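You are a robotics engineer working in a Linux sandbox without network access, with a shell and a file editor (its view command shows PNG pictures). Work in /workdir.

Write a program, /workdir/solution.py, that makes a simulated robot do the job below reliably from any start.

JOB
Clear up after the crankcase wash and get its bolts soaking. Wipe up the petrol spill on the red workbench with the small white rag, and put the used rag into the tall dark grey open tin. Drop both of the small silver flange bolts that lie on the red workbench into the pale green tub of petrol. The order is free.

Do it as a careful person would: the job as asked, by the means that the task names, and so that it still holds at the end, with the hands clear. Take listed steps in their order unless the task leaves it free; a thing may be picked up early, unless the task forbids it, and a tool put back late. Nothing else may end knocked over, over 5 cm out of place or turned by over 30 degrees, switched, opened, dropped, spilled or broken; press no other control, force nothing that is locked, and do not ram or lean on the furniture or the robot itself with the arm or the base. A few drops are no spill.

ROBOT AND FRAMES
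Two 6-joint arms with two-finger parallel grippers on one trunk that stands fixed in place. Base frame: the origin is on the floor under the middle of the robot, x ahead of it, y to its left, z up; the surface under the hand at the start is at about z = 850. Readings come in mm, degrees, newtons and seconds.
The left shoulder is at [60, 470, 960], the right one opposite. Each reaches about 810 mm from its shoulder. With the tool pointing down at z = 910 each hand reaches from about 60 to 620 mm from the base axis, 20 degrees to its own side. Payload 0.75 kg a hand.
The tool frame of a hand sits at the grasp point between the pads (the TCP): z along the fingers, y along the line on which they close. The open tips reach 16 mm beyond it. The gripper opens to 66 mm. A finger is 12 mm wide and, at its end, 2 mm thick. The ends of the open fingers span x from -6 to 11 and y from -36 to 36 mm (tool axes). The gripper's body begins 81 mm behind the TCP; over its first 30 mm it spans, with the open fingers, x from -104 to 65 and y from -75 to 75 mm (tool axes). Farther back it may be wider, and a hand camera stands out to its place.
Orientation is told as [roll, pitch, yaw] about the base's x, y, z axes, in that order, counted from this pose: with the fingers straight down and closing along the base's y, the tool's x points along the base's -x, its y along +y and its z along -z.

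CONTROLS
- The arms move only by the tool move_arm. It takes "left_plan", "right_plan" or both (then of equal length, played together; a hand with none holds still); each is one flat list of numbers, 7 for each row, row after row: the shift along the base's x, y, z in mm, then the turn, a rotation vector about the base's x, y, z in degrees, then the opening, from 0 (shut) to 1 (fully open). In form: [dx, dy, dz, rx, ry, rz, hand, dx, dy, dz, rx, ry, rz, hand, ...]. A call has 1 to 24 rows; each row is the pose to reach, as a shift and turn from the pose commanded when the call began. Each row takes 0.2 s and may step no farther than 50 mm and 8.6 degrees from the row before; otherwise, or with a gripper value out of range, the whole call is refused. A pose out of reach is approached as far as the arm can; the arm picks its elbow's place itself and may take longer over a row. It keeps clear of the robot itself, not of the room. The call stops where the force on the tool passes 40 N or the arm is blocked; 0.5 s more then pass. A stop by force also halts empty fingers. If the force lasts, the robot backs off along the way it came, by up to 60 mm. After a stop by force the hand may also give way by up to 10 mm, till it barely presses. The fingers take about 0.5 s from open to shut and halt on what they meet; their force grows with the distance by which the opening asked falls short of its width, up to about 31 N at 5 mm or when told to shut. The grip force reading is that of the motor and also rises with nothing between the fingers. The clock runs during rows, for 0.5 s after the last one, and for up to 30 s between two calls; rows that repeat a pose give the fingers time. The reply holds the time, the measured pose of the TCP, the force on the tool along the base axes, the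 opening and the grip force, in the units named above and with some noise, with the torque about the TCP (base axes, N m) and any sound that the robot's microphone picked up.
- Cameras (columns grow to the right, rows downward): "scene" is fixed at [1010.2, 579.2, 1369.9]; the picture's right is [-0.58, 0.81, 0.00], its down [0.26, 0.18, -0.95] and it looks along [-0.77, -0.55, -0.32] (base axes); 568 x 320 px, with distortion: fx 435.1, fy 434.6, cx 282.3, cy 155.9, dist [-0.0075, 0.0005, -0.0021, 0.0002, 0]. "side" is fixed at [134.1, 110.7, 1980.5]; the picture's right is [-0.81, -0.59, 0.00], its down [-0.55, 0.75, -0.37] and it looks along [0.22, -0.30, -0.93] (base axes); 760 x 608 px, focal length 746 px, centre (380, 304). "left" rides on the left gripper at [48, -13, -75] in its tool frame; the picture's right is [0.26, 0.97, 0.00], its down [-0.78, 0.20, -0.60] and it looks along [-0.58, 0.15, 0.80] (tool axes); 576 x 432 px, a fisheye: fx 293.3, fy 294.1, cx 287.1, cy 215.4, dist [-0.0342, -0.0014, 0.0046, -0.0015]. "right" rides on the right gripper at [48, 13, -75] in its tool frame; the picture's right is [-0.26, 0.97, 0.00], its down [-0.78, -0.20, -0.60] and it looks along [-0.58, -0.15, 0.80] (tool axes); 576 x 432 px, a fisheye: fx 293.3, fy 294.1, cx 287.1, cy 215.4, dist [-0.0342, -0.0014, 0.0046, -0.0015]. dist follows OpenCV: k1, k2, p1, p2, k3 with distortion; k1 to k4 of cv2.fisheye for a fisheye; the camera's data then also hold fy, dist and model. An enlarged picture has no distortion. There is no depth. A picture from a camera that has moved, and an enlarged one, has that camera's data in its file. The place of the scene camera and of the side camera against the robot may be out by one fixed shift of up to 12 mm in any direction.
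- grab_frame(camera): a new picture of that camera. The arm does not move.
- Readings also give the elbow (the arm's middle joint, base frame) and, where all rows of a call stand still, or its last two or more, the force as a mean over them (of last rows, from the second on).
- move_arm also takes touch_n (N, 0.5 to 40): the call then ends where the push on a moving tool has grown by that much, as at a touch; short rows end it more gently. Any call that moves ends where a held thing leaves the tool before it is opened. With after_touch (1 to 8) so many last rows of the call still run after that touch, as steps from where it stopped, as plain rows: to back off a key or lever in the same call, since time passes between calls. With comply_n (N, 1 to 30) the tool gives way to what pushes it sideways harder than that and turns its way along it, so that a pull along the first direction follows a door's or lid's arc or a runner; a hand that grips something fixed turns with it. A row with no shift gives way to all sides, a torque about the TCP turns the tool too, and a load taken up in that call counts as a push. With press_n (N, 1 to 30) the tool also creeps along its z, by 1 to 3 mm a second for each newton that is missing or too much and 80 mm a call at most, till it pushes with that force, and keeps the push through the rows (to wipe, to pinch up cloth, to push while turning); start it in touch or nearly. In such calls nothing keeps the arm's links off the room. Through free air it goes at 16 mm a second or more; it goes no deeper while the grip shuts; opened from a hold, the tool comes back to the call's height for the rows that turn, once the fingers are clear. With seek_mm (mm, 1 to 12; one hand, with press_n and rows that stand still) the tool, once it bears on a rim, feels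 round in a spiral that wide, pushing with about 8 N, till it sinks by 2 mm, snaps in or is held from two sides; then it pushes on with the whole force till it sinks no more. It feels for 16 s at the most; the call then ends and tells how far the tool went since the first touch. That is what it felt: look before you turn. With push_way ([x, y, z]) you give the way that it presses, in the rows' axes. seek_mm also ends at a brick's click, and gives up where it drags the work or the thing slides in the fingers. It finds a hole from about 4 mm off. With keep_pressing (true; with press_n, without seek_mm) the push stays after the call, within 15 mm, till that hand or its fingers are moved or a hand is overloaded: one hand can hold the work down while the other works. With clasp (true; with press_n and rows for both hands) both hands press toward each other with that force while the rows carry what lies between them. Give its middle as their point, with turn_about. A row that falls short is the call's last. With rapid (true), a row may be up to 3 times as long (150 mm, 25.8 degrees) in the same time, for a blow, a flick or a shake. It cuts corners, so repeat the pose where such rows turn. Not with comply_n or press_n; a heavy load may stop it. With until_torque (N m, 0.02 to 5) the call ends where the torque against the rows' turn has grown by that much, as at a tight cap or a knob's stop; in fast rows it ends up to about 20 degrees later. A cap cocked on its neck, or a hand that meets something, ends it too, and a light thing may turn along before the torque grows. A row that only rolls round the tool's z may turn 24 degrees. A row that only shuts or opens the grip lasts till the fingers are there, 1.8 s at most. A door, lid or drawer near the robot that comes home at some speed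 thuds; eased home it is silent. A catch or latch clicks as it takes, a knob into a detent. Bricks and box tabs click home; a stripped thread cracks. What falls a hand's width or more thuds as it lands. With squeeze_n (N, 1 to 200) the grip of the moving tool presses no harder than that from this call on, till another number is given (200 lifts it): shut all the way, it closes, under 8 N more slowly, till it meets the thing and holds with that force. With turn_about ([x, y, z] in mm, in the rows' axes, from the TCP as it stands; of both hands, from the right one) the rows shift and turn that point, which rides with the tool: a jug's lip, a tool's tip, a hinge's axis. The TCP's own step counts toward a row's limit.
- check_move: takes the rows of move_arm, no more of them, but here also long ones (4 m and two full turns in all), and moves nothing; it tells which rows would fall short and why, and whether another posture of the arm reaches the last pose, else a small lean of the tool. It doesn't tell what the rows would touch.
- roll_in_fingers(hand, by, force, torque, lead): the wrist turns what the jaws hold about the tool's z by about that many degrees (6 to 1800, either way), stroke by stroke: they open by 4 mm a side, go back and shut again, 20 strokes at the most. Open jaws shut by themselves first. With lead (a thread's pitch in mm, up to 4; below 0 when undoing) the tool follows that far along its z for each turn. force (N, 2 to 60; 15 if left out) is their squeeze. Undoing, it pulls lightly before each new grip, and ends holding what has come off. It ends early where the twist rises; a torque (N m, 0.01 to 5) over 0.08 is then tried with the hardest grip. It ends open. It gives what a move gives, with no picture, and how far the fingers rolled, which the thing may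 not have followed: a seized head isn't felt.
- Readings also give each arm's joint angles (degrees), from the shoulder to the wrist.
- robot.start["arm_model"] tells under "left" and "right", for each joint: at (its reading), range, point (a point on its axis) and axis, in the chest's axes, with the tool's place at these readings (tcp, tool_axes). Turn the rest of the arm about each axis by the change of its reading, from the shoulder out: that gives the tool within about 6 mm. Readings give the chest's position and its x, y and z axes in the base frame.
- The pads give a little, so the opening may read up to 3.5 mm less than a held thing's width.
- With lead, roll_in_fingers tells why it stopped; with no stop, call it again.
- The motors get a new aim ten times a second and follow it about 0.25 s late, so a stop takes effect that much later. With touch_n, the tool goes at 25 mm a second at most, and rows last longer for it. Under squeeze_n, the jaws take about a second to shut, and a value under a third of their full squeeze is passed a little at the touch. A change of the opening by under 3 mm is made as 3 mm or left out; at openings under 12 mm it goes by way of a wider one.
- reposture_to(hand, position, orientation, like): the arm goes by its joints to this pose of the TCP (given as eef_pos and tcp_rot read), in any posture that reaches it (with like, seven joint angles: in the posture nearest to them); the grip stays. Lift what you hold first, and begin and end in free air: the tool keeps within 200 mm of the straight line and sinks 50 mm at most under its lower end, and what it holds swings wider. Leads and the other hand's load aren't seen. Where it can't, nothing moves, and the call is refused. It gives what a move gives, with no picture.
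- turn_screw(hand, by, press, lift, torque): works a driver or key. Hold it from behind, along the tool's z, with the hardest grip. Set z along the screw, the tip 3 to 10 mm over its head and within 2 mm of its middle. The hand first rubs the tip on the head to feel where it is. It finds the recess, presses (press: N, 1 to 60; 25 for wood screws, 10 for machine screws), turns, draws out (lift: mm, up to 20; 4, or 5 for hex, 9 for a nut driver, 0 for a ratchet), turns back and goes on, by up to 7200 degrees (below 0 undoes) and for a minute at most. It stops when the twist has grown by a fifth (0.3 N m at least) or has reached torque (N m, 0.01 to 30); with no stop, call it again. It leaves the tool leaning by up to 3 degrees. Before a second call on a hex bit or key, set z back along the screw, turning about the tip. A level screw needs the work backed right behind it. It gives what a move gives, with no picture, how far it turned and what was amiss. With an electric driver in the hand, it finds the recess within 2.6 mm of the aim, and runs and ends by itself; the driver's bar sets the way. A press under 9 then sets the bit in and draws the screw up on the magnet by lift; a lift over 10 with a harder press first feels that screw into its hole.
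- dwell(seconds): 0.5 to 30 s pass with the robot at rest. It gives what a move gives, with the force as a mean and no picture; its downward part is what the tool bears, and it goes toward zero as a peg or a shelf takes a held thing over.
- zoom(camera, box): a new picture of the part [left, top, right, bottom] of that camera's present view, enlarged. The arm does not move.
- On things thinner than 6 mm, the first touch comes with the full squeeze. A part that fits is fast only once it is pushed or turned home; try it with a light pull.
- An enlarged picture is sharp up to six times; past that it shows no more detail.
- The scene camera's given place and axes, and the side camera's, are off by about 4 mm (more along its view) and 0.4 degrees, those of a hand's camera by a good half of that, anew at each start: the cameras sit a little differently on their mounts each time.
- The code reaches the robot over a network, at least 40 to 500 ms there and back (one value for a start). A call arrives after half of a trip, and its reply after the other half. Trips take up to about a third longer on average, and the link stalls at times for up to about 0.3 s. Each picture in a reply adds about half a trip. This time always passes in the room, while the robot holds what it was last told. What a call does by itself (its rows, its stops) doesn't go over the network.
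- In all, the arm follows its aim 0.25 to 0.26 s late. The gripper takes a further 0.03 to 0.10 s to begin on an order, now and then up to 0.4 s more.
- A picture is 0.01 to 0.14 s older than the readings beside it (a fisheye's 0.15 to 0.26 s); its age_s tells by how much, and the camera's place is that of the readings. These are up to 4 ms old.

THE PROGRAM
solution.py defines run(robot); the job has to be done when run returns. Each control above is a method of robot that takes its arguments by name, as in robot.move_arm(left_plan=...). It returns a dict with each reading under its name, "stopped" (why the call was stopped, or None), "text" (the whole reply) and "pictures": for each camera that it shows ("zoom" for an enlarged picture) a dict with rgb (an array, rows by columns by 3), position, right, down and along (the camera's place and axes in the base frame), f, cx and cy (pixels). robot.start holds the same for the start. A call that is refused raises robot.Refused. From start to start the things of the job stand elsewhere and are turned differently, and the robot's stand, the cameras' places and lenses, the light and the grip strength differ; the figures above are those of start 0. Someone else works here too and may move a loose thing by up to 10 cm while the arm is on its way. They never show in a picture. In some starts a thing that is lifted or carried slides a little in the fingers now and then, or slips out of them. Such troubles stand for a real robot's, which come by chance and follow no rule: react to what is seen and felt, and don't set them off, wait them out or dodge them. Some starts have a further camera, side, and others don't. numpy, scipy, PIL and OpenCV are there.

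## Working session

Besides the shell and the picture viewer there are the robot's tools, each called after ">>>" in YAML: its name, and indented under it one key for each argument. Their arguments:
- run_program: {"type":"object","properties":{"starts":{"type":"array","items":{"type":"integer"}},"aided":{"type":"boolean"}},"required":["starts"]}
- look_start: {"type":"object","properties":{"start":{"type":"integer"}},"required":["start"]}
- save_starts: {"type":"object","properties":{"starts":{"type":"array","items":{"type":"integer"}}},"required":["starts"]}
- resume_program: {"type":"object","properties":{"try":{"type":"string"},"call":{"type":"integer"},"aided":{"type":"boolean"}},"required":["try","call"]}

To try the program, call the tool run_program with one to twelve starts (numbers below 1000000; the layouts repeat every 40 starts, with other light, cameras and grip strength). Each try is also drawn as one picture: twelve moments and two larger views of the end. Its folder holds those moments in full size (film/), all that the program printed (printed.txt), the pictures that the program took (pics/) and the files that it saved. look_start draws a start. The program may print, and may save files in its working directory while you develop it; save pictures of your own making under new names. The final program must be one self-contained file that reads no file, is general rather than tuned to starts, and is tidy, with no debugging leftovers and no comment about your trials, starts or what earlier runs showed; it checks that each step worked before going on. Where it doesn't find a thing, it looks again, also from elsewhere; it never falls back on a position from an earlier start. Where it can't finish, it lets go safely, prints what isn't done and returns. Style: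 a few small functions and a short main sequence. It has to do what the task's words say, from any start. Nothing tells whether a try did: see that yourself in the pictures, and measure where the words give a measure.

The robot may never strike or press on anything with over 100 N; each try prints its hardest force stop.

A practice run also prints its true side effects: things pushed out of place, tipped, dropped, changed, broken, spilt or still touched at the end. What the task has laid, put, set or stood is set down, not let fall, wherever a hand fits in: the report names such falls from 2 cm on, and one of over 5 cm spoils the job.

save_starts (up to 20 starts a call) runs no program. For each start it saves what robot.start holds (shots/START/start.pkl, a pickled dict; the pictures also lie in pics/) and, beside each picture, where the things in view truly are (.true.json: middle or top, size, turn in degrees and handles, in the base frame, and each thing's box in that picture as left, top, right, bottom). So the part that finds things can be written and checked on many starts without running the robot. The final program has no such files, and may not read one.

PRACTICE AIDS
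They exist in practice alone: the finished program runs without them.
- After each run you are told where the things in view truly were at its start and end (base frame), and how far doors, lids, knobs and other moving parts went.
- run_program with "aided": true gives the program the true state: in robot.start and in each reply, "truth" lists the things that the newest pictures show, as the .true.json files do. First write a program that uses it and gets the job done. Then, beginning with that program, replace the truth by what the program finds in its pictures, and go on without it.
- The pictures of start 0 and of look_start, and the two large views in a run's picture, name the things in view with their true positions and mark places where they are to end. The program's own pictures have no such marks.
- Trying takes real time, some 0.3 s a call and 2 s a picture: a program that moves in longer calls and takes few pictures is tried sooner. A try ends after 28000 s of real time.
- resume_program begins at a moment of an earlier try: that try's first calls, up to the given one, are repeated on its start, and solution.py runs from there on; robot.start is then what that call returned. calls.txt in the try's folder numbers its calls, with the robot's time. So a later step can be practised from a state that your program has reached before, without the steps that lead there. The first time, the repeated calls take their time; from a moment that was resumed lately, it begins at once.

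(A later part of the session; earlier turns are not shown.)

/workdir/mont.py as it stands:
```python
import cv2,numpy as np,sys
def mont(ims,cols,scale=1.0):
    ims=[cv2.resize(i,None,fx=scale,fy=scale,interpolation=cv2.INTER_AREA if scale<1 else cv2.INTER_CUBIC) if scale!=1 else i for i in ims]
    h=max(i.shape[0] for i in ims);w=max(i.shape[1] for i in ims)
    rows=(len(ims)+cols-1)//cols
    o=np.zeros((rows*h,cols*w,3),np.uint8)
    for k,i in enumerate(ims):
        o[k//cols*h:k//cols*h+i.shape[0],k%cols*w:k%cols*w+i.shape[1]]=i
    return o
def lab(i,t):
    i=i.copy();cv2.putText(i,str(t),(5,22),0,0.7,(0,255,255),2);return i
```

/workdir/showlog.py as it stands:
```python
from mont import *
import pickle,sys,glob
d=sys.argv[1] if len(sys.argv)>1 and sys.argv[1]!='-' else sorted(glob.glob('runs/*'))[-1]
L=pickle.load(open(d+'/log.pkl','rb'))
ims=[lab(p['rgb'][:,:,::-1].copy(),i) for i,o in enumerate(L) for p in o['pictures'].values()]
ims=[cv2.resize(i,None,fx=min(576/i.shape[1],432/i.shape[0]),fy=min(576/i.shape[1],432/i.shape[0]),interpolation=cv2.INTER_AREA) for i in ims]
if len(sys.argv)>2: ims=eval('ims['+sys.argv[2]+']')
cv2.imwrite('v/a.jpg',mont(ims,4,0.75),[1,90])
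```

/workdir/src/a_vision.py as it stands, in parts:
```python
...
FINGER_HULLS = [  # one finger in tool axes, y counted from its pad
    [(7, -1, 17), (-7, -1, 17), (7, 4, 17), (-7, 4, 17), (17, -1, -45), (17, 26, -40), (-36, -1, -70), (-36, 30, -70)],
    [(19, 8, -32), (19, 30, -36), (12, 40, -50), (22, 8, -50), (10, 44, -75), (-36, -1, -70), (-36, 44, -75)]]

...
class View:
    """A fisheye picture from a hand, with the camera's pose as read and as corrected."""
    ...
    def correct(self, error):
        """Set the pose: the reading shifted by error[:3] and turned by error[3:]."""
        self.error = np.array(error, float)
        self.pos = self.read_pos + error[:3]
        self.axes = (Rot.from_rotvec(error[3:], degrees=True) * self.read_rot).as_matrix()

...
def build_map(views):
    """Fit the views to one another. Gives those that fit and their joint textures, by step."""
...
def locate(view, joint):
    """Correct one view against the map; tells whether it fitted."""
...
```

View /workdir/v/a.jpg

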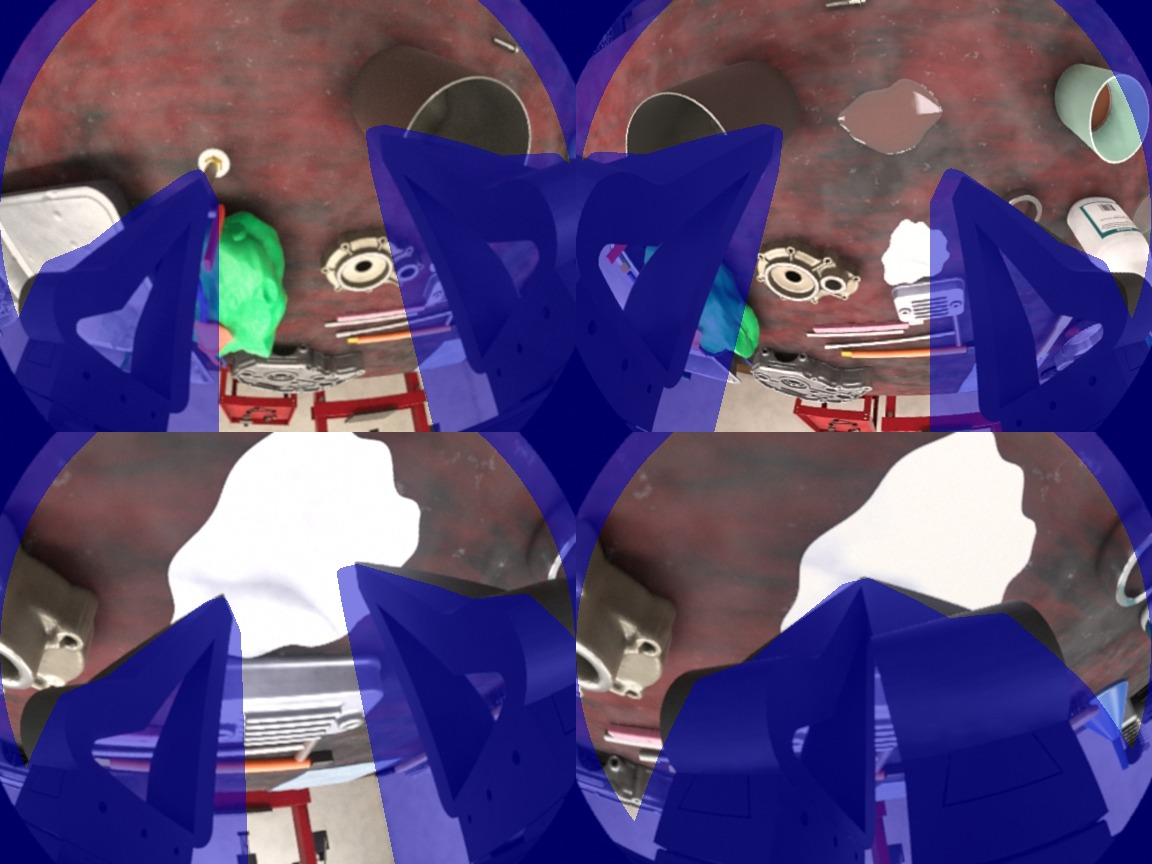

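View /workdir/v/b.jpg

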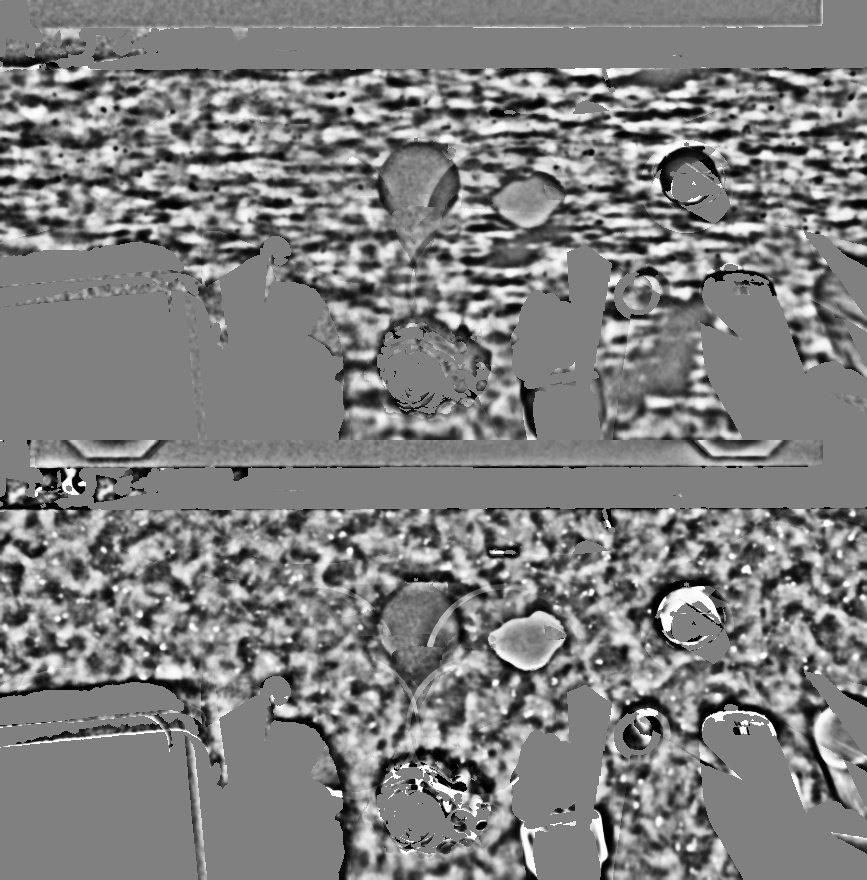

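```bash
cd /workdir; python3 - <<'E'
s=open('src/a_vision.py').read()
s=s.replace("""    [(7, -1, 17), (-7, -1, 17), (7, 4, 17), (-7, 4, 17), (17, -1, -45), (17, 26, -40), (-36, -1, -70), (-36, 30, -70)],
    [(19, 8, -32), (19, 30, -36), (12, 40, -50), (22, 8, -50), (10, 44, -75), (-36, -1, -70), (-36, 44, -75)]]""",
"""    [(7, -1, 17), (-5, -1, 17), (7, 4, 17), (-5, 4, 17), (17, 0, -45), (19, 30, -36), (-26, 1, -70), (-26, 30, -70)],
    [(20, 8, -30), (20, 34, -32), (14, 46, -50), (22, 8, -50), (10, 46, -75), (-26, 1, -70), (-26, 44, -75)]]""")
open('src/a_vision.py','w').write(s)
E
cat > src/x_motion.py <<'E'

import pickle
LOG=[];TXT=open('log.txt','w')
def say(*a): print(*a,file=TXT,flush=True)
FLIP=Rot.from_euler('y',180,degrees=True)
def ori(az,tilt,roll=0): return Rot.from_euler('zyz',[roll,-tilt,az],degrees=True)*FLIP
def eul(R): return (R*FLIP.inv()).as_euler('xyz',degrees=True).round(1)
class Arm:
    def __init__(s,robot,h):
        s.r=robot;s.h=h;s.take(robot.start);s.cp=s.rp.copy();s.cR=s.rR;s.g=1.;s.dp=np.zeros(3);s.dR=Rot.identity()
    def take(s,o):
        s.o=o;s.rp=np.array(o[s.h+'_eef_pos']);s.rR=Rot.from_euler('xyz',o[s.h+'_tcp_rot'],degrees=True)*FLIP;s.w=o[s.h+'_width']
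    @property
    def pos(s): return s.rp+s.dp
    @property
    def rot(s): return s.dR*s.rR
    def rel(s,ds,rv=(0,0,0),g=None,step=40,hold=0,**kw):
        g=s.g if g is None else g;ds=np.array(ds,float).reshape(-1,3);rv=np.array(rv,float)
        rows=[];last=np.zeros(3)
        for d in ds:
            n=max(1,int(np.ceil(max(np.linalg.norm(d-last)/step,np.linalg.norm(rv)/8))))
            rows+=[list(last+(d-last)*i/n)+list(rv*i/n)+[g] for i in range(1,n+1)];last=d
        rows+=[rows[-1]]*hold
        o=s.r.move_arm(**{s.h+'_plan':[float(x) for r in rows for x in r]},**kw);s.take(o);s.g=g
        s.cR=Rot.from_rotvec(rv,degrees=True)*s.cR
        if o['stopped']:
            u=last/(np.linalg.norm(last)+1e-9);s.cp=s.cp+u*np.dot(s.rp-s.cp,u)
        else: s.cp=s.cp+last
        say(o['t'],s.h[0],'d',last.round(0),g,kw,'lag',(s.cp-s.rp).round(1),'true',s.pos.round(1),eul(s.rot),'F',o[s.h+'_force'],'T',o[s.h+'_torque'],'w',s.w,o[s.h+'_finger_force'],(o['stopped'] or '')[:70],{k:v for k,v in o.items() if not k.startswith(('left','right','chest','stopped')) and k not in('t','text','truth','pictures')} or '')
        return o
    def go(s,p,R,hold=1,**kw):
        return s.rel(np.array(p)-s.dp-s.cp,(s.dR.inv()*R*s.cR.inv()).as_rotvec(degrees=True),hold=hold,**kw)
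    def trim(s,p,R,**kw):
        return s.rel(np.array(p)-s.pos,(R*s.rot.inv()).as_rotvec(degrees=True),hold=1,**kw)
    def view(s):
        o=snap(s.r,s.h);return View(o['pictures'][s.h],s.rp,s.rR,s.w)
    def look(s,J):
        v=s.view();v.correct(np.concatenate([s.dp+s.dR.apply(v.read_pos-s.rp)-(v.read_pos-s.rp),s.dR.as_rotvec(degrees=True)]))
        ok=locate(v,J)
        if ok:
            s.dR=Rot.from_rotvec(v.error[3:],degrees=True);s.dp=v.pos+s.dR.apply(s.rp-v.read_pos)-s.rp
        say('   look',ok,v.error.round(1),'dp',s.dp.round(1),'true',s.pos.round(1),eul(s.rot));return v
def snap(robot,cam,box=None):
    o=robot.zoom(camera=cam,box=box) if box else robot.grab_frame(camera=cam)
    LOG.append(o);say('   pic',len(LOG)-1,cam,[(t['centre'],t.get('top_z'),t.get('lies_open')) for t in o.get('truth',[]) if 'rag' in t['name']])
    pickle.dump(LOG,open('log.pkl','wb'))
    return o
def survey(a):
    s=-1 if a.h=='right' else 1;vs=[]
    for x,y,z,az,t in ((290,300,1110,0,-10),(290,100,1110,20,-10),(440,150,1050,20,0)):
        a.go([x,s*y,z],ori(-s*az,t));vs.append(a.view())
    return build_map(vs)[1]
E
cat src/a_vision.py src/x_motion.py > solution.py; cat >> solution.py <<'E'
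def run(robot):
    a=Arm(robot,'right');J=survey(a);a.look(J)
    SB=[60,215,220,305]
    P=np.array([585,-120,866.]);R=ori(33,20)
    a.go(P+[0,0,90],R,g=0.6);a.look(J)
    a.go(P+[0,0,40],R);a.look(J)
    a.trim(P+[0,0,20],R);a.look(J)
    snap(robot,'scene',SB)
    a.rel([0,0,-35],step=5,touch_n=5);a.look(J)
    a.rel([0,0,0],hold=4,press_n=6,push_way=[0,0,-1]);a.look(J)
    snap(robot,'scene',SB)
    a.rel([0,0,0],g=0,hold=5,press_n=6,push_way=[0,0,-1]);a.look(J)
    snap(robot,'scene',SB)
    a.rel([0,0,60],step=15)
    a.rel([0,0,0],hold=2)
    a.look(J);snap(robot,'scene',SB)
    a.rel([-40,-5,60],step=15)
    a.look(J);snap(robot,'scene',[60,150,260,305])
E
cat > last.sh <<'E'
d=$(ls -d runs/*|tail -1); python3 showlog.py $d "$1"; sed 's/np.float64//g; s/  */ /g' $d/log.txt | cut -c1-300
E
```

```text
(no output)
```

>>> run_program:
  starts: [0]
  aided: true

```text
start 0: the program ran to its end; ended at 34 s after 29 calls; force stops 0; side effects: white rag is still touched; picture: runs/005_start0/film.png
truly, at the start (base frame, mm): white rag middle [590.0, -119.0, 850.0], its own corners [[651.0, -162.0, 851.0], [627.0, -82.0, 850.0], [548.0, -85.0, 850.0], [530.0, -140.0, 850.0]], 100% lying open; waste petrol tin middle [420.0, -363.0, 925.0], turned 2.0 degrees; short flange bolt middle [417.0, -61.0, 857.0], turned -116.0 degrees; pale green tub middle [338.0, 88.0, 893.0], turned -176.0 degrees; medium flange bolt middle [316.0, -250.0, 856.0], turned -153.0 degrees; lid middle [520.0, 470.0, 1065.0], turned 90.0 degrees; motor oil bottle middle [520.0, 470.0, 961.0], turned 90.0 degrees; air valve middle [462.0, -501.0, 976.0], turned to 0.0 degrees (shut 0.0, open 90.0); measuring jug middle [530.0, 310.0, 922.0], turned -70.0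 degrees; degreaser spray trigger middle [520.0, 124.0, 1075.0], turned to -0.0 degrees (shut 0.0, open 20.0); degreaser spray middle [520.0, 160.0, 985.0], turned 90.0 degrees
truly, at the end (base frame, mm): white rag middle [552.0, -121.0, 935.0], its own corners [[591.0, -130.0, 899.0], [571.0, -89.0, 954.0], [527.0, -105.0, 916.0], [502.0, -147.0, 944.0]], 56% lying open; waste petrol tin middle [420.0, -363.0, 925.0], turned 2.0 degrees; short flange bolt middle [417.0, -61.0, 857.0], turned -116.0 degrees; pale green tub middle [338.0, 88.0, 893.0], turned -176.0 degrees; medium flange bolt middle [316.0, -250.0, 856.0], turned -153.0 degrees; valve cover middle [685.0, -93.0, 865.0], turned 100.0 degrees; chrome collar middle [510.0, 20.0, 860.0], turned 90.0 degrees; magneto cover middle [616.0, -288.0, 870.0], turned 95.0 degrees; lid middle [520.0, 470.0, 1065.0], turned 90.0 degrees; pink tyre lever middle [773.0, -206.0, 856.0], turned 98.0 degrees; degreaser spray trigger middle [520.0, 124.0, 1075.0], turned to -0.0 degrees (shut 0.0, open 20.0); tee-handle wrench middle [815.0, -164.0, 857.0], turned 103.0 degrees; degreaser spray middle [520.0, 160.0, 985.0], turned 90.0 degrees; clutch push rod middle [800.0, -235.0, 855.0], turned 98.0 degrees; motor oil bottle middle [520.0, 470.0, 961.0], turned 90.0 degrees; orange drift punch middle [876.0, -119.0, 859.0], turned 94.0 degrees
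truly, parts that move: air valve turns from 0 (shut) to 90 (open) degrees: 0 at the start, 0 to 0 on the way, 0 at the end; degreaser spray trigger turns from 0 (shut) to 20 (open) degrees: -0 at the start, -0 to -0 on the way, -0 at the end
```

```bash
cd /workdir; bash last.sh 4:
```

```text
1.5 r d [ 0. 3. -107.] 1.0 {} lag [-0.8 -0.8 5.5] true [ 290.8 -299.2 1104.5] [-0.7 10.6 -0.1] F [12.0, 8.2, 7.6] T [-0.35, 0.31, 0.01] w 66.0 0.1 
 pic 0 right [([590.0, -119.0, 850.0], 851.0, 1.0)]
3.8 r d [ 0. 200. 0.] 1.0 {} lag [-2.2 5.7 1.1] true [ 292.2 -105.7 1108.9] [ 0.2 9.9 19.6] F [-12.4, -18.1, -13.0] T [0.29, -0.32, -0.12] w 66.0 0.0 
 pic 1 right [([590.0, -119.0, 850.0], 851.0, 1.0)]
6.1 r d [150. -50. -60.] 1.0 {} lag [1.5 3.9 1.2] true [ 438.5 -153.9 1048.8] [ 0.3 0.1 20.1] F [-1.3, -0.3, 3.7] T [-0.2, 0.39, -0.01] w 66.0 0.1 
 pic 2 right [([590.0, -119.0, 850.0], 851.0, 1.0)]
 pic 3 right [([590.0, -119.0, 850.0], 851.0, 1.0)]
 look True [-0.3 -2.9 -0.5 2.8 2. 1.1] dp [-3.1 1.7 -1.8] true [ 435.4 -152.2 1047. ] [ 3.6 1. 21.3]
10.4 r d [148. 28. -92.] 0.6 {} lag [4.4 2.2 4.3] true [ 580.6 -122.2 951.7] [ 0.5 -19.1 33.1] F [-22.6, -15.2, -3.5] T [-0.13, 0.47, -0.08] w 40.0 0.0 
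 pic 4 right [([590.0, -119.0, 850.0], 851.0, 1.0)]
 look True [-1.8 -5.9 0.2 2.3 1.5 0.6] dp [-3.5 -3. -0.5] true [ 580.2 -126.9 953. ] [ -0.2 -19.2 32.7]
12.3 r d [ 0. 5. -51.] 0.6 {} lag [1.9 3. 0.5] true [ 583.1 -123. 905.5] [ 0.2 -20. 33. ] F [2.3, 1.7, 6.7] T [-0.31, 0.27, -0.04] w 40.0 0.1 
 pic 5 right [([590.0, -119.0, 850.0], 851.0, 1.0)]
 look True [-1.9 -4.8 0.6 2.3 1. 0.2] dp [-2.9 -2.5 0.5] true [ 583.7 -122.5 906.5] [ -0.1 -20.3 32.7]
13.9 r d [ 1. 2. -21.] 0.6 {} lag [1.5 2.1 1. ] true [ 585.4 -119.1 885.5] [ 0.3 -20. 32.7] F [2.4, 1.5, 5.7] T [-0.32, 0.32, -0.11] w 40.0 0.0 
 pic 6 right [([590.0, -119.0, 850.0], 851.0, 1.0)]
 look False [-1.9 -4.9 0.6 2.3 1. 0.2] dp [-2.9 -2.5 0.5] true [ 585.4 -119.1 885.5] [ 0.3 -20. 32.7]
 pic 7 scene [([590.0, -119.0, 850.0], 851.0, 1.0)]
16.6 r d [ 0. 0. -35.] 0.6 {'touch_n': 5} lag [2.4 2.6 0. ] true [ 584.5 -119.6 868.6] [ 0.3 -20. 33. ] F [-2.3, -1.2, 0.4] T [0.19, -0.39, -0.03] w 40.0 0.0 stopped in row 6 (right hand): the force on the tool changed by as muc 
 pic 8 right [([590.0, -119.0, 850.0], 851.0, 1.0)]
 look False [-1.9 -4.9 0.6 2.3 1. 0.2] dp [-2.9 -2.5 0.5] true [ 584.5 -119.6 868.6] [ 0.3 -20. 33. ]
18.9 r d [0. 0. 0.] 0.6 {'press_n': 6, 'push_way': [0, 0, -1]} lag [1.9 2.4 0. ] true [ 585. -119.4 868.6] [ 0.3 -20.2 33. ] F [11.1, 9.1, 8.9] T [-0.26, 0.37, -0.14] w 40.0 0.1 
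 pic 9 right [([591.0, -119.0, 850.0], 851.0, 1.0)]
 look False [-1.9 -4.9 0.6 2.3 1. 0.2] dp [-2.9 -2.5 0.5] true [ 585. -119.4 868.6] [ 0.3 -20.2 33. ]
 pic 10 scene [([591.0, -119.0, 850.0], 851.0, 1.0)]
26.4 r d [0. 0. 0.] 0 {'press_n': 6, 'push_way': [0, 0, -1]} lag [0.1 1.8 0.2] true [ 586.8 -118.8 868.4] [ 0.2 -20.9 33.1] F [11.7, 7.4, 11.6] T [-0.2, 0.45, -0.03] w 2.6 5.0 
 pic 11 right [([591.0, -116.0, 857.0], 874.0, 0.65)]
 look False [-1.9 -4.8 0.6 2.3 1. 0.2] dp [-2.9 -2.5 0.5] true [ 586.8 -118.8 868.4] [ 0.2 -20.9 33.1]
 pic 12 scene [([591.0, -116.0, 857.0], 874.0, 0.65)]
28.8 r d [ 0. 0. 60.] 0 {} lag [ 3.1 4. 25.4] true [ 583.8 -121. 903.2] [ 0.1 -18.5 33. ] F [-12.6, -9.6, -5.2] T [0.14, -0.35, -0.03] w 2.6 4.3 
30.1 r d [0. 0. 0.] 0 {} lag [ 3.2 4. 24.7] true [ 583.7 -121. 903.9] [ 0.1 -18.5 33. ] F [-9.3, -7.5, -5.1] T [0.13, -0.41, -0.05] w 2.6 4.3 
 pic 13 right [([587.0, -118.0, 884.0], 904.0, 0.58)]
 look True [-2.9 -3.8 -0.1 2.2 0.8 -0.1] dp [-3.7 -1.7 -0. ] true [ 582.9 -120.2 903.4] [ -0.1 -18.7 32.8]
 pic 14 scene [([587.0, -118.0, 884.0], 904.0, 0.58)]
32.8 r d [-40. -5. 60.] 0 {} lag [-3.1 2.1 33.8] true [ 549.2 -123.3 954.3] [ -0.1 -18.1 33.1] F [23.9, 17.2, 0.6] T [0.31, -0.24, 0.06] w 2.6 3.7 
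 pic 15 right [([552.0, -121.0, 935.0], 955.0, 0.57)]
 look True [ 0.5 -4.2 1.6 2.2 1.9 0.3] dp [-1.5 -1.6 0.5] true [ 551.4 -123.2 954.8] [ 0.5 -17.2 33.3]
 pic 16 scene [([552.0, -121.0, 935.0], 955.0, 0.56)]
```

View /workdir/v/a.jpg

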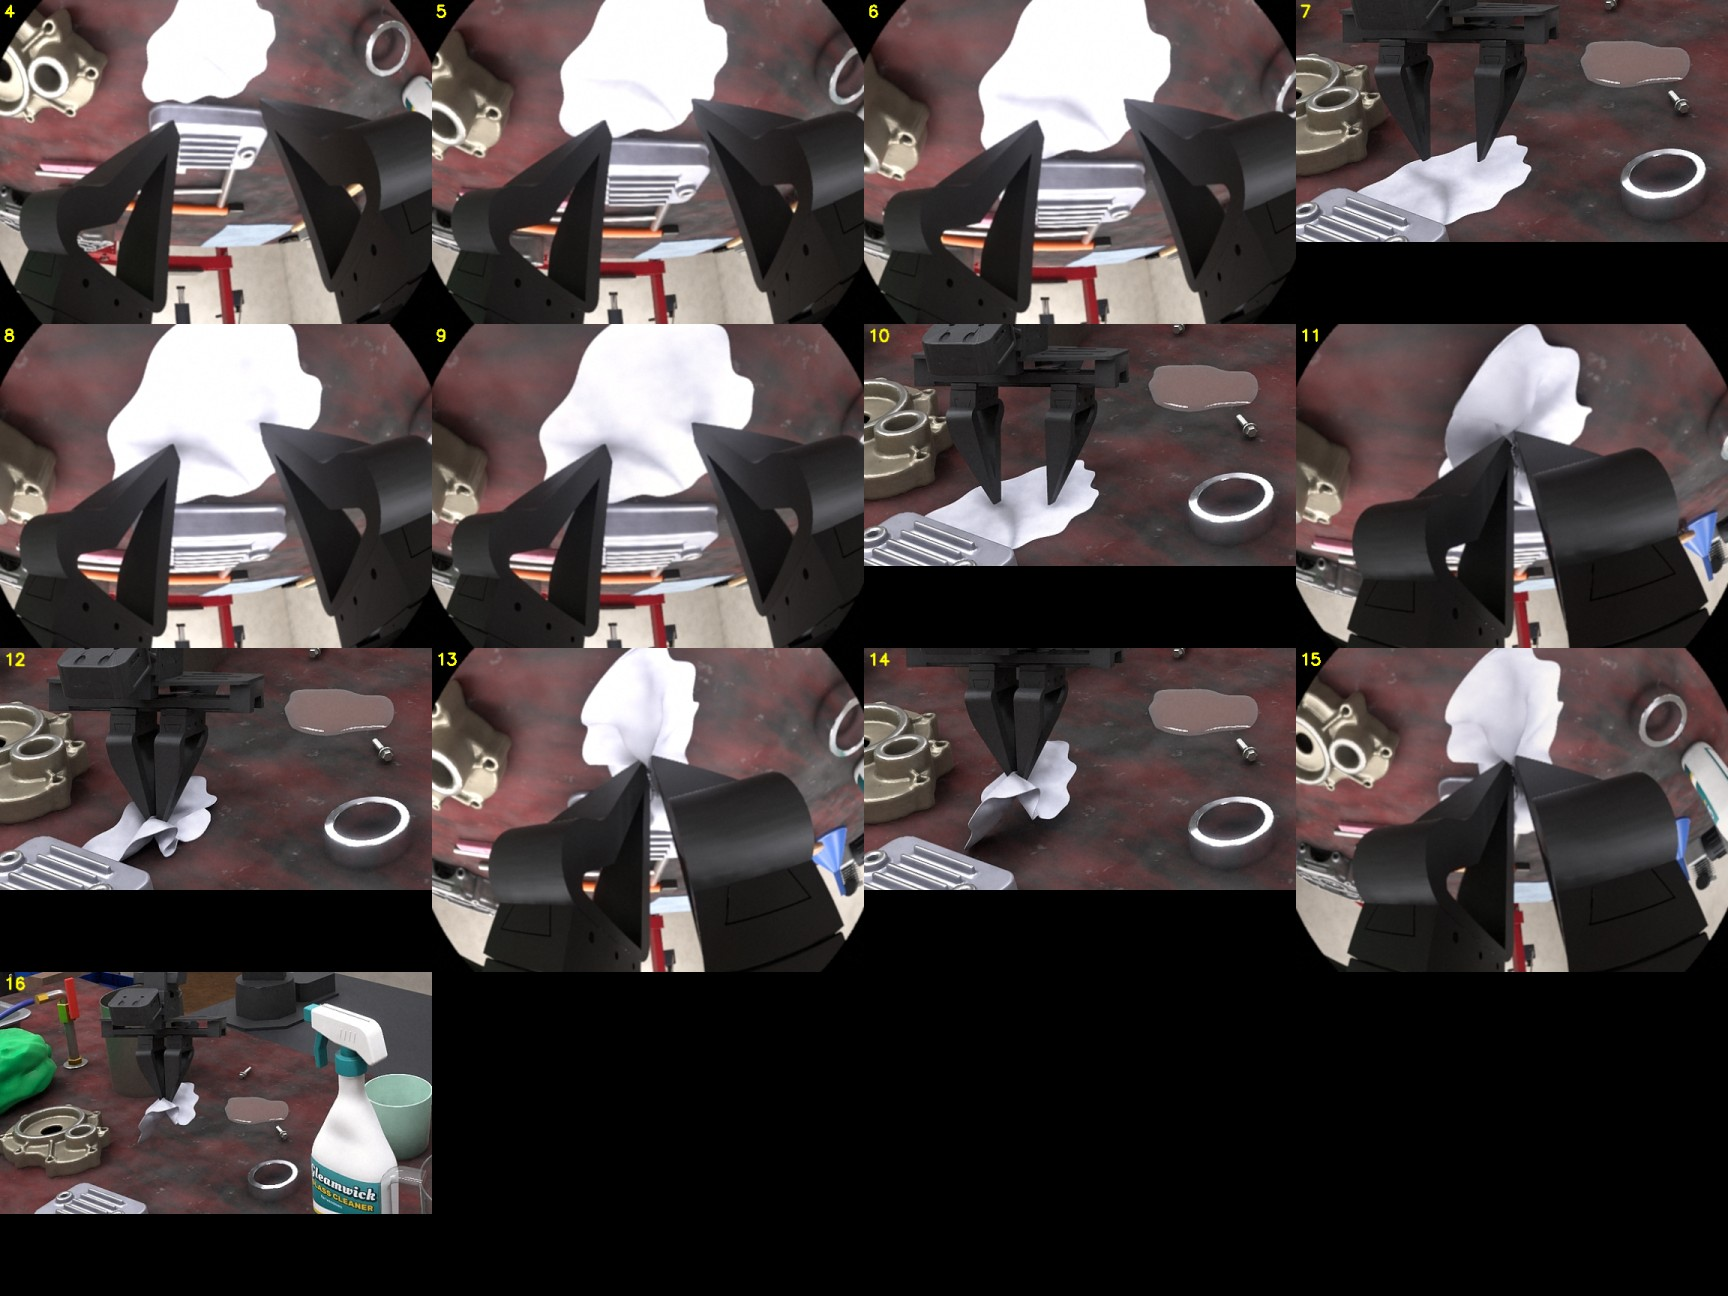

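```bash
cd /workdir; cat src/a_vision.py src/x_motion.py > solution.py; cat >> solution.py <<'E'
def run(robot):
    a=Arm(robot,'right');a.take(robot.dwell(seconds=0.5));a.g=0
    a.dR=Rot.from_rotvec([2.7,2,0.7],degrees=True);a.dp=np.array([-3,0,-1.]);a.cp=a.rp+[0,0,8]
    SB=[150,205,240,275]
    R=ori(30,5)
    a.go([470,-150,930],R);a.view();snap(robot,'scene',SB)
    a.trim([455,-150,885],R);snap(robot,'scene',SB)
    a.rel([0,0,-35],step=5,touch_n=4);a.view();snap(robot,'scene',SB)
    a.rel([-70,0,0],step=8,press_n=4,push_way=[0,0,-1]);a.view();snap(robot,'scene',SB)
    a.rel([-70,0,0],step=8,press_n=4,push_way=[0,0,-1]);a.view();snap(robot,'scene',SB)
    a.rel([0,0,100],step=20);a.view();snap(robot,'scene',SB)
    a.rel([100,-20,50],step=20);a.view();snap(robot,'scene',SB);snap(robot,'side',[290,300,400,410])
E
cat > /tmp/e.py <<'E'
import sys
s=open('/workdir/solution.py').read()
s=s.replace("s.take(robot.start);","s.take(robot.start if h+'_eef_pos' in robot.start else robot.dwell(seconds=0.5));")
open('/workdir/solution.py','w').write(s)
E
python3 /tmp/e.py; sed -i "s/s.take(robot.start);/s.take(robot.start if h+'_eef_pos' in robot.start else robot.dwell(seconds=0.5));/" src/x_motion.py
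```

```text
(no output)
```

>>> resume_program:
  try: "runs/005_start0"
  call: 29
  aided: true

```text
start 0: the program ran to its end; ended at 54 s after 22 calls; force stops 0; side effects: white rag is still touched; picture: runs/006_start0/film.png
truly, at the start (base frame, mm): white rag middle [590.0, -119.0, 850.0], its own corners [[651.0, -162.0, 851.0], [627.0, -82.0, 850.0], [548.0, -85.0, 850.0], [530.0, -140.0, 850.0]], 100% lying open; waste petrol tin middle [420.0, -363.0, 925.0], turned 2.0 degrees; short flange bolt middle [417.0, -61.0, 857.0], turned -116.0 degrees; pale green tub middle [338.0, 88.0, 893.0], turned -176.0 degrees; medium flange bolt middle [316.0, -250.0, 856.0], turned -153.0 degrees; lid middle [520.0, 470.0, 1065.0], turned 90.0 degrees; motor oil bottle middle [520.0, 470.0, 961.0], turned 90.0 degrees; air valve middle [462.0, -501.0, 976.0], turned to 0.0 degrees (shut 0.0, open 90.0); measuring jug middle [530.0, 310.0, 922.0], turned -70.0 degrees; degreaser spray trigger middle [520.0, 124.0, 1075.0], turned to -0.0 degrees (shut 0.0, open 20.0); degreaser spray middle [520.0, 160.0, 985.0], turned 90.0 degrees
truly, at the end (base frame, mm): white rag middle [411.0, -169.0, 981.0], its own corners [[426.0, -174.0, 942.0], [424.0, -137.0, 990.0], [399.0, -176.0, 959.0], [391.0, -189.0, 963.0]], 29% lying open; waste petrol tin middle [420.0, -363.0, 925.0], turned 2.0 degrees; short flange bolt middle [417.0, -61.0, 857.0], turned -116.0 degrees; pale green tub middle [338.0, 88.0, 893.0], turned -176.0 degrees; medium flange bolt middle [316.0, -250.0, 856.0], turned -153.0 degrees; lid middle [520.0, 470.0, 1065.0], turned 90.0 degrees; chrome collar middle [510.0, 20.0, 860.0], turned 90.0 degrees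; magneto cover middle [616.0, -288.0, 870.0], turned 95.0 degrees; motor oil bottle middle [520.0, 470.0, 961.0], turned 90.0 degrees; degreaser spray trigger middle [520.0, 124.0, 1075.0], turned to -0.0 degrees (shut 0.0, open 20.0); valve cover middle [685.0, -93.0, 865.0], turned 100.0 degrees; air valve middle [462.0, -501.0, 976.0], turned to 0.0 degrees (shut 0.0, open 90.0); degreaser spray middle [520.0, 160.0, 985.0], turned 90.0 degrees; measuring jug middle [530.0, 310.0, 922.0], turned -70.0 degrees; pink tyre lever middle [773.0, -206.0, 856.0], turned 98.0 degrees; clutch push rod middle [800.0, -235.0, 855.0], turned 98.0 degrees
truly, parts that move: air valve turns from 0 (shut) to 90 (open) degrees: 0 at the start, 0 to 0 on the way, 0 at the end; degreaser spray trigger turns from 0 (shut) to 20 (open) degrees: -0 at the start, -0 to -0 on the way, -0 at the end
```

```bash
cd /workdir; bash last.sh :
```

```text
36.4 r d [-80. -28. -32.] 0 {} lag [2. 0. 1.9] true [ 468. -150. 928.1] [-0. -5.4 30. ] F [17.8, 14.1, -1.4] T [0.21, -0.05, 0.03] w 2.6 4.1 
 pic 0 right [([466.0, -150.0, 909.0], 933.0, 0.54)]
 pic 1 scene [([466.0, -150.0, 909.0], 933.0, 0.54)]
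38.5 r d [-13. 0. -43.] 0 {} lag [ 6.4 1.3 -2.9] true [ 450.6 -151.3 889.8] [-0.5 -4.8 29.9] F [15.4, 12.6, -0.6] T [-0.2, 0.34, -0.04] w 2.6 4.1 
 pic 2 scene [([449.0, -152.0, 872.0], 895.0, 0.6)]
40.9 r d [ 0. 0. -35.] 0 {'touch_n': 4} lag [5.9 1.1 0. ] true [ 451.1 -151.1 878.5] [-0.1 -6.3 29.8] F [-4.3, -3.5, -1.9] T [0.32, -0.23, 0.0] w 2.6 4.0 stopped in row 7 (right hand): the force on the tool changed by as muc 
 pic 3 right [([451.0, -155.0, 862.0], 885.0, 0.59)]
 pic 4 scene [([451.0, -155.0, 862.0], 885.0, 0.59)]
44.1 r d [-70. 0. 0.] 0 {'press_n': 4, 'push_way': [0, 0, -1]} lag [-3. 0.5 12. ] true [ 390. -150.5 866.5] [-0.1 -7.9 29.5] F [13.1, 8.5, 10.9] T [-0.19, 0.37, -0.09] w 2.3 3.9 
 pic 5 right [([393.0, -155.0, 856.0], 875.0, 0.53)]
 pic 6 scene [([393.0, -155.0, 856.0], 875.0, 0.54)]
47.3 r d [-70. 0. 0.] 0 {'press_n': 4, 'push_way': [0, 0, -1]} lag [-2.5 -0.7 12.1] true [ 319.5 -149.3 866.4] [-0.1 -7.9 29.5] F [11.6, 9.9, 10.7] T [-0.3, 0.34, -0.09] w 2.6 3.6 
 pic 7 right [([322.0, -151.0, 856.0], 875.0, 0.57)]
 pic 8 scene [([322.0, -151.0, 856.0], 875.0, 0.57)]
49.8 r d [ 0. 0. 100.] 0 {} lag [ 4.4 -0.6 31.8] true [ 312.6 -149.4 946.7] [-1.1 -5.3 29.8] F [1.7, -0.1, -9.0] T [0.23, -0.3, 0.02] w 2.6 4.5 
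 pic 9 right [([311.0, -150.0, 919.0], 945.0, 0.28)]
 pic 10 scene [([311.0, -150.0, 920.0], 946.0, 0.28)]
52.4 r d [100. -20. 50.] 0 {} lag [ 6.2 -0.4 19.3] true [ 410.8 -169.6 1009.2] [-0.1 -6.6 29.8] F [-12.9, -11.2, -6.5] T [0.18, -0.35, 0.02] w 2.6 3.6 
 pic 11 right [([411.0, -169.0, 981.0], 1008.0, 0.29)]
 pic 12 scene [([411.0, -169.0, 981.0], 1008.0, 0.3)]
 pic 13 side [([411.0, -169.0, 981.0], 1008.0, 0.3)]
```

View /workdir/v/a.jpg

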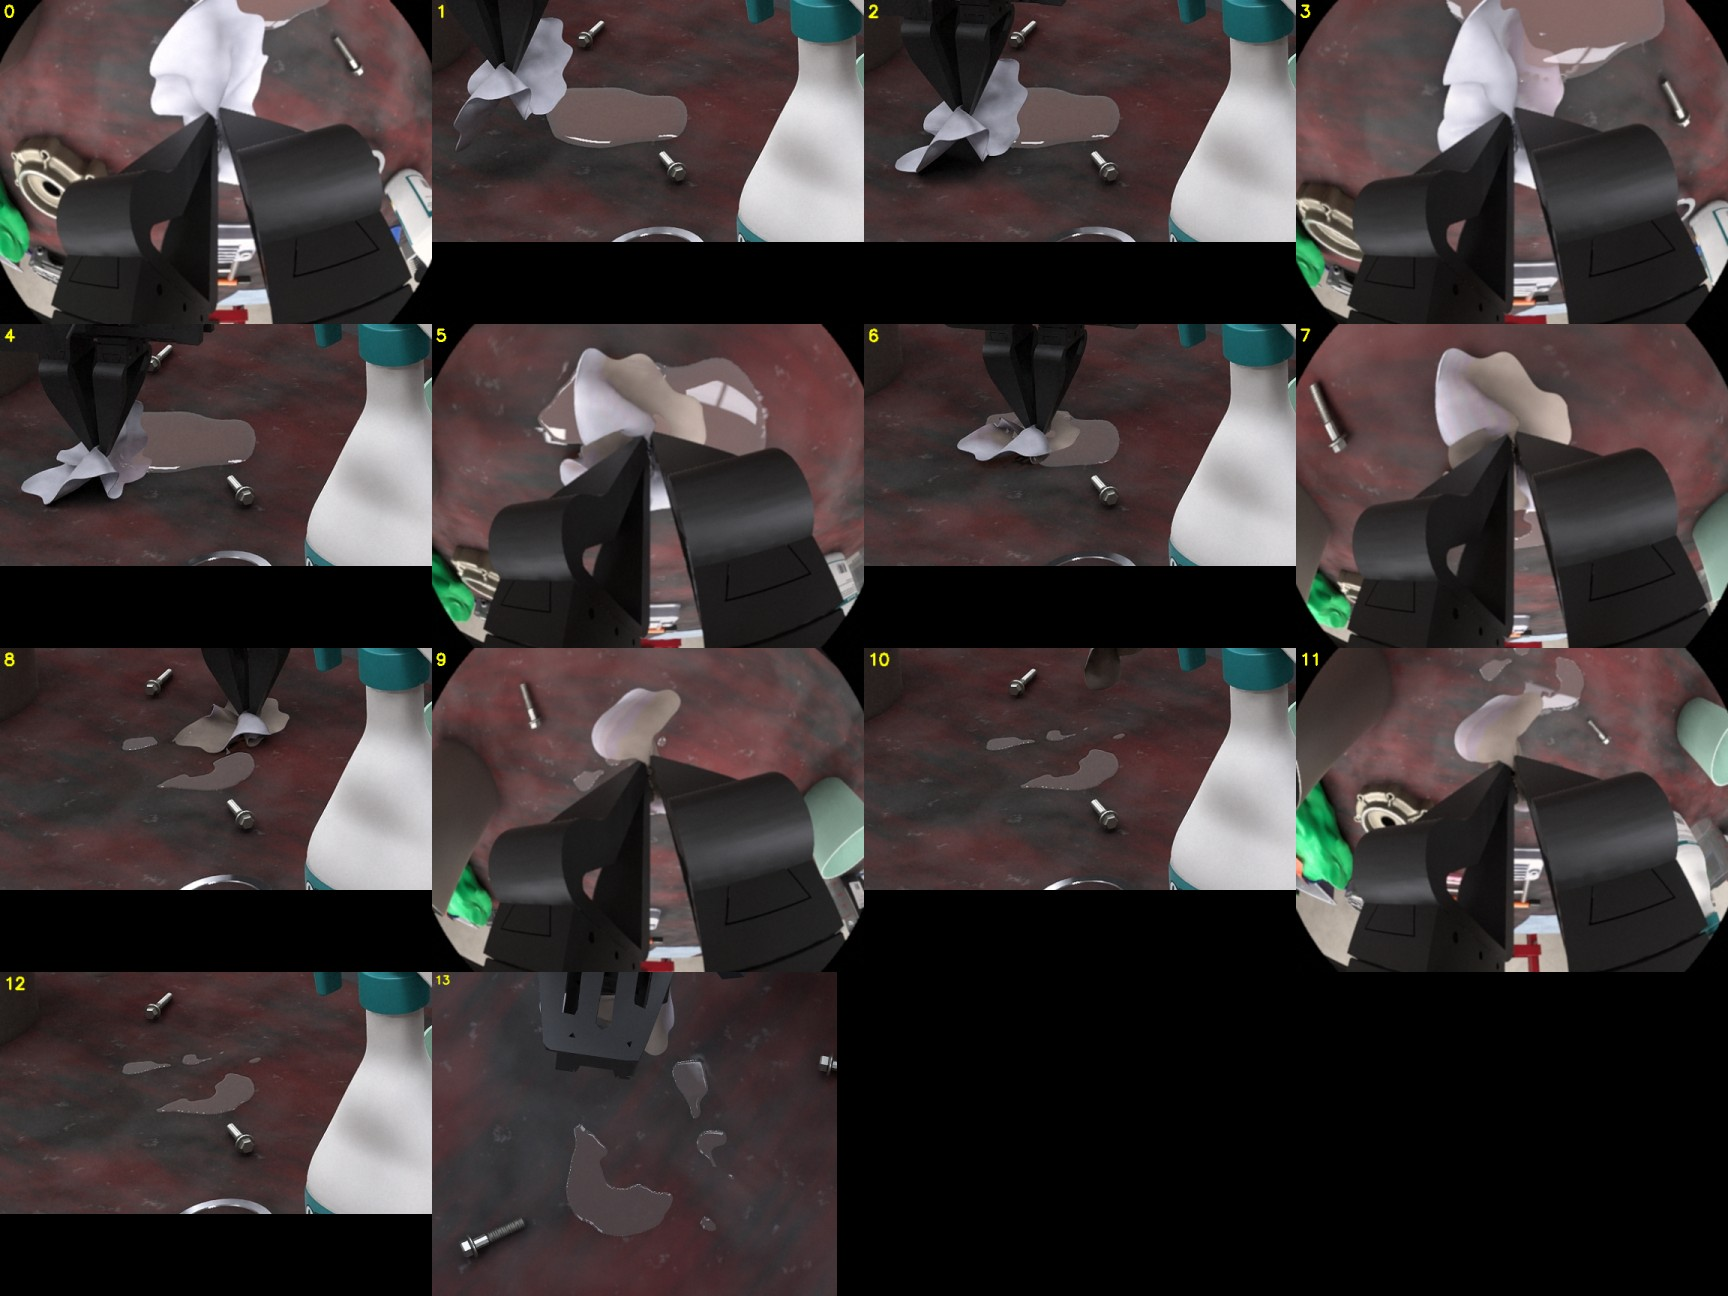

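```bash
cd /workdir; tail -2 runs/006_start0/calls.txt; cat src/a_vision.py src/x_motion.py > solution.py; cat >> solution.py <<'E'
def run(robot):
    a=Arm(robot,'right');a.take(robot.dwell(seconds=0.5));a.g=0
    a.dR=Rot.from_rotvec([2.7,2,0.7],degrees=True);a.dp=np.array([-3,0,-1.]);a.cp=a.rp+[0,0,8]
    SB=[150,205,240,275];DB=[290,300,400,410]
    R=ori(30,5)
    a.go([420,-190,900],R)
    a.trim([420,-190,870],R)
    a.rel([0,0,0],hold=2,press_n=3,push_way=[0,0,-1])
    for d in ([[0,85,0],[-25,85,0],[-25,0,0]],[[-25,0,0],[-25,90,0],[-50,90,0],[-50,0,0]]):
        a.rel(d,step=12,press_n=3,push_way=[0,0,-1]);snap(robot,'scene',SB)
    a.rel([0,0,100],step=20);a.rel([110,30,70],step=20);a.view();snap(robot,'scene',SB);snap(robot,'side',DB)
    R=ori(16,0)
    a.go([470,-200,1090],R)
    a.go([420,-363,1090],R);a.view();snap(robot,'scene',[60,60,240,260])
    a.trim([420,-363,1040],R);a.view()
    a.trim([420,-363,945],R,step=15);a.view();snap(robot,'scene',[40,100,200,240])
    a.rel([0,0,0],g=0.6,hold=4);a.view()
    a.rel([0,0,130],step=15);a.view();snap(robot,'scene',[60,60,240,260])
E
```

```text
50 53.0 s zoom
51 53.3 s zoom
```

>>> resume_program:
  try: "runs/006_start0"
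  call: 51
  aided: true

```text
start 0: the program ran to its end; ended at 88 s after 27 calls; force stops 0; side effects: none; picture: runs/007_start0/film.png
truly, at the start (base frame, mm): white rag middle [590.0, -119.0, 850.0], its own corners [[651.0, -162.0, 851.0], [627.0, -82.0, 850.0], [548.0, -85.0, 850.0], [530.0, -140.0, 850.0]], 100% lying open; waste petrol tin middle [420.0, -363.0, 925.0], turned 2.0 degrees; short flange bolt middle [417.0, -61.0, 857.0], turned -116.0 degrees; pale green tub middle [338.0, 88.0, 893.0], turned -176.0 degrees; medium flange bolt middle [316.0, -250.0, 856.0], turned -153.0 degrees; lid middle [520.0, 470.0, 1065.0], turned 90.0 degrees; motor oil bottle middle [520.0, 470.0, 961.0], turned 90.0 degrees; air valve middle [462.0, -501.0, 976.0], turned to 0.0 degrees (shut 0.0, open 90.0); measuring jug middle [530.0, 310.0, 922.0], turned -70.0 degrees; degreaser spray trigger middle [520.0, 124.0, 1075.0], turned to -0.0 degrees (shut 0.0, open 20.0); degreaser spray middle [520.0, 160.0, 985.0], turned 90.0 degrees
truly, at the end (base frame, mm): white rag middle [419.0, -356.0, 864.0], its own corners [[445.0, -375.0, 854.0], [457.0, -342.0, 870.0], [406.0, -356.0, 854.0], [387.0, -364.0, 855.0]], 40% lying open; waste petrol tin middle [420.0, -363.0, 925.0], turned 2.0 degrees; short flange bolt middle [414.0, -60.0, 856.0], turned -115.0 degrees; pale green tub middle [338.0, 88.0, 893.0], turned -176.0 degrees; medium flange bolt middle [316.0, -250.0, 856.0], turned -153.0 degrees; air valve middle [462.0, -501.0, 976.0], turned to 0.0 degrees (shut 0.0, open 90.0); lid middle [520.0, 470.0, 1065.0], turned 90.0 degrees; magneto cover middle [616.0, -288.0, 870.0], turned 95.0 degrees; motor oil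 bottle middle [520.0, 470.0, 961.0], turned 90.0 degrees; green plastic bag middle [678.0, -511.0, 903.0], turned 92.0 degrees; measuring jug middle [530.0, 310.0, 922.0], turned -70.0 degrees; orange rag middle [724.0, -544.0, 956.0], its own corners [[802.0, -565.0, 932.0], [803.0, -540.0, 962.0], [673.0, -510.0, 954.0], [640.0, -550.0, 960.0]], 95% lying open; degreaser spray trigger middle [520.0, 124.0, 1075.0], turned to -0.0 degrees (shut 0.0, open 20.0); valve cover middle [685.0, -93.0, 865.0], turned 100.0 degrees; degreaser spray middle [520.0, 160.0, 985.0], turned 90.0 degrees; pink tyre lever middle [773.0, -206.0, 856.0], turned 98.0 degrees
truly, parts that move: air valve turns from 0 (shut) to 90 (open) degrees: 0 at the start, 0 to 0 on the way, 0 at the end; degreaser spray trigger turns from 0 (shut) to 20 (open) degrees: -0 at the start, -0 to -0 on the way, -0 at the end
```

```bash
cd /workdir; bash last.sh :
```

```text
56.4 r d [ 8. -21. -118.] 0 {} lag [-0.1 -1.7 2. ] true [ 420.1 -188.3 898. ] [ 0.2 -5.4 30.2] F [0.9, 2.2, 5.6] T [-0.22, 0.37, -0.1] w 2.6 4.1 
57.5 r d [ -0. -2. -28.] 0 {} lag [ 0.3 -2. 1.1] true [ 419.6 -189.7 870.9] [ 0.3 -5.1 30.3] F [1.5, 3.2, 6.7] T [-0.21, 0.41, -0.07] w 2.6 3.8 
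58.9 r d [0. 0. 0.] 0 {'press_n': 3, 'push_way': [0, 0, -1]} lag [-0.1 -1.7 3.1] true [ 420. -190. 868.9] [ 0.3 -5.1 30.3] F [1.8, 2.0, 7.9] T [-0.22, 0.4, -0.05] w 2.6 4.2 
63.4 r d [-25. 0. 0.] 0 {'press_n': 3, 'push_way': [0, 0, -1]} lag [-0.3 -6.9 5.1] true [ 395.2 -184.8 866.9] [ 0.4 -5.1 30.1] F [9.1, 12.6, 9.4] T [-0.23, 0.37, -0.1] w 2.6 4.2 
 pic 0 scene [([397.0, -184.0, 856.0], 878.0, 0.32)]
68.9 r d [-50. 0. 0.] 0 {'press_n': 3, 'push_way': [0, 0, -1]} lag [-1. -6.9 5.1] true [ 345.9 -184.8 866.9] [ 0.3 -5.3 30. ] F [9.0, 13.7, 9.7] T [-0.31, 0.29, -0.06] w 2.6 4.1 
 pic 1 scene [([347.0, -184.0, 856.0], 878.0, 0.33)]
70.9 r d [ 0. 0. 100.] 0 {} lag [ 1.1 0.8 22.9] true [ 343.8 -192.5 949.1] [-0.8 -2.8 30.1] F [0.9, 1.2, -8.1] T [0.2, -0.33, 0.0] w 2.6 4.0 
73.1 r d [110. 30. 70.] 0 {} lag [-0.3 0.4 9.5] true [ 455.2 -162.1 1032.5] [-0.2 -4.5 29.9] F [-15.8, -12.5, -8.3] T [0.12, -0.37, -0.02] w 2.6 4.1 
 pic 2 right [([457.0, -161.0, 1006.0], 1030.0, 0.27)]
 pic 3 scene [([457.0, -161.0, 1006.0], 1030.0, 0.27)]
 pic 4 side [([457.0, -161.0, 1006.0], 1030.0, 0.28)]
75.5 r d [ 15. -38. 48.] 0 {} lag [-0.8 -3.8 9.2] true [ 470.8 -196.2 1080.8] [-0.1 -0. 16.4] F [-21.3, -14.2, -13.1] T [0.14, -0.39, 0.05] w 2.6 4.5 
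77.4 r d [ -50. -163. 0.] 0 {} lag [-4.5 -2.4 15.7] true [ 424.5 -360.6 1074.3] [ 0.1 1.6 16.2] F [16.9, 6.2, 6.7] T [-0.3, 0.36, -0.09] w 2.6 4.3 
 pic 5 right [([425.0, -358.0, 1047.0], 1071.0, 0.27), ([724.0, -544.0, 956.0], 964.0, 0.95)]
 pic 6 scene [([425.0, -359.0, 1047.0], 1071.0, 0.27), ([724.0, -544.0, 956.0], 964.0, 0.95)]
79.2 r d [ -4. -2. -34.] 0 {} lag [-4.4 -2.3 16.9] true [ 419.9 -363.1 1038.8] [ 0.1 -0. 16.4] F [15.7, 6.5, 4.8] T [-0.13, 0.41, 0.01] w 2.6 4.6 
 pic 7 right [([421.0, -360.0, 1012.0], 1035.0, 0.27), ([724.0, -544.0, 956.0], 964.0, 0.95)]
81.9 r d [ 0. 0. -94.] 0 {} lag [ 0.2 -1.5 3.3] true [ 415.4 -363.8 958.6] [ 0. -2. 15.7] F [1.0, 0.4, 6.3] T [-0.08, 0.41, -0.02] w 2.6 4.5 
 pic 8 right [([418.0, -362.0, 931.0], 955.0, 0.27), ([724.0, -544.0, 956.0], 964.0, 0.95)]
 pic 9 scene [([418.0, -362.0, 931.0], 955.0, 0.28), ([724.0, -544.0, 956.0], 964.0, 0.95)]
84.5 r d [0. 0. 0.] 0.6 {} lag [ 0.2 -1.3 4.5] true [ 415.4 -364. 957.4] [ 0. -2. 15.7] F [1.8, 0.8, 4.6] T [-0.21, 0.33, -0.01] w 39.5 0.1 
 pic 10 right [([419.0, -356.0, 864.0], 881.0, 0.4), ([724.0, -544.0, 956.0], 964.0, 0.95)]
87.4 r d [ 0. 0. 130.] 0.6 {} lag [-4.2 -1.6 19.8] true [ 419.8 -363.7 1072.1] [-0.1 -0.3 15.7] F [-0.7, 0.3, -7.2] T [0.01, -0.41, -0.03] w 39.5 0.1 
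 pic 11 right [([419.0, -356.0, 864.0], 881.0, 0.4), ([724.0, -544.0, 956.0], 964.0, 0.95)]
 pic 12 scene [([419.0, -356.0, 864.0], 881.0, 0.4), ([724.0, -544.0, 956.0], 964.0, 0.95)]
```

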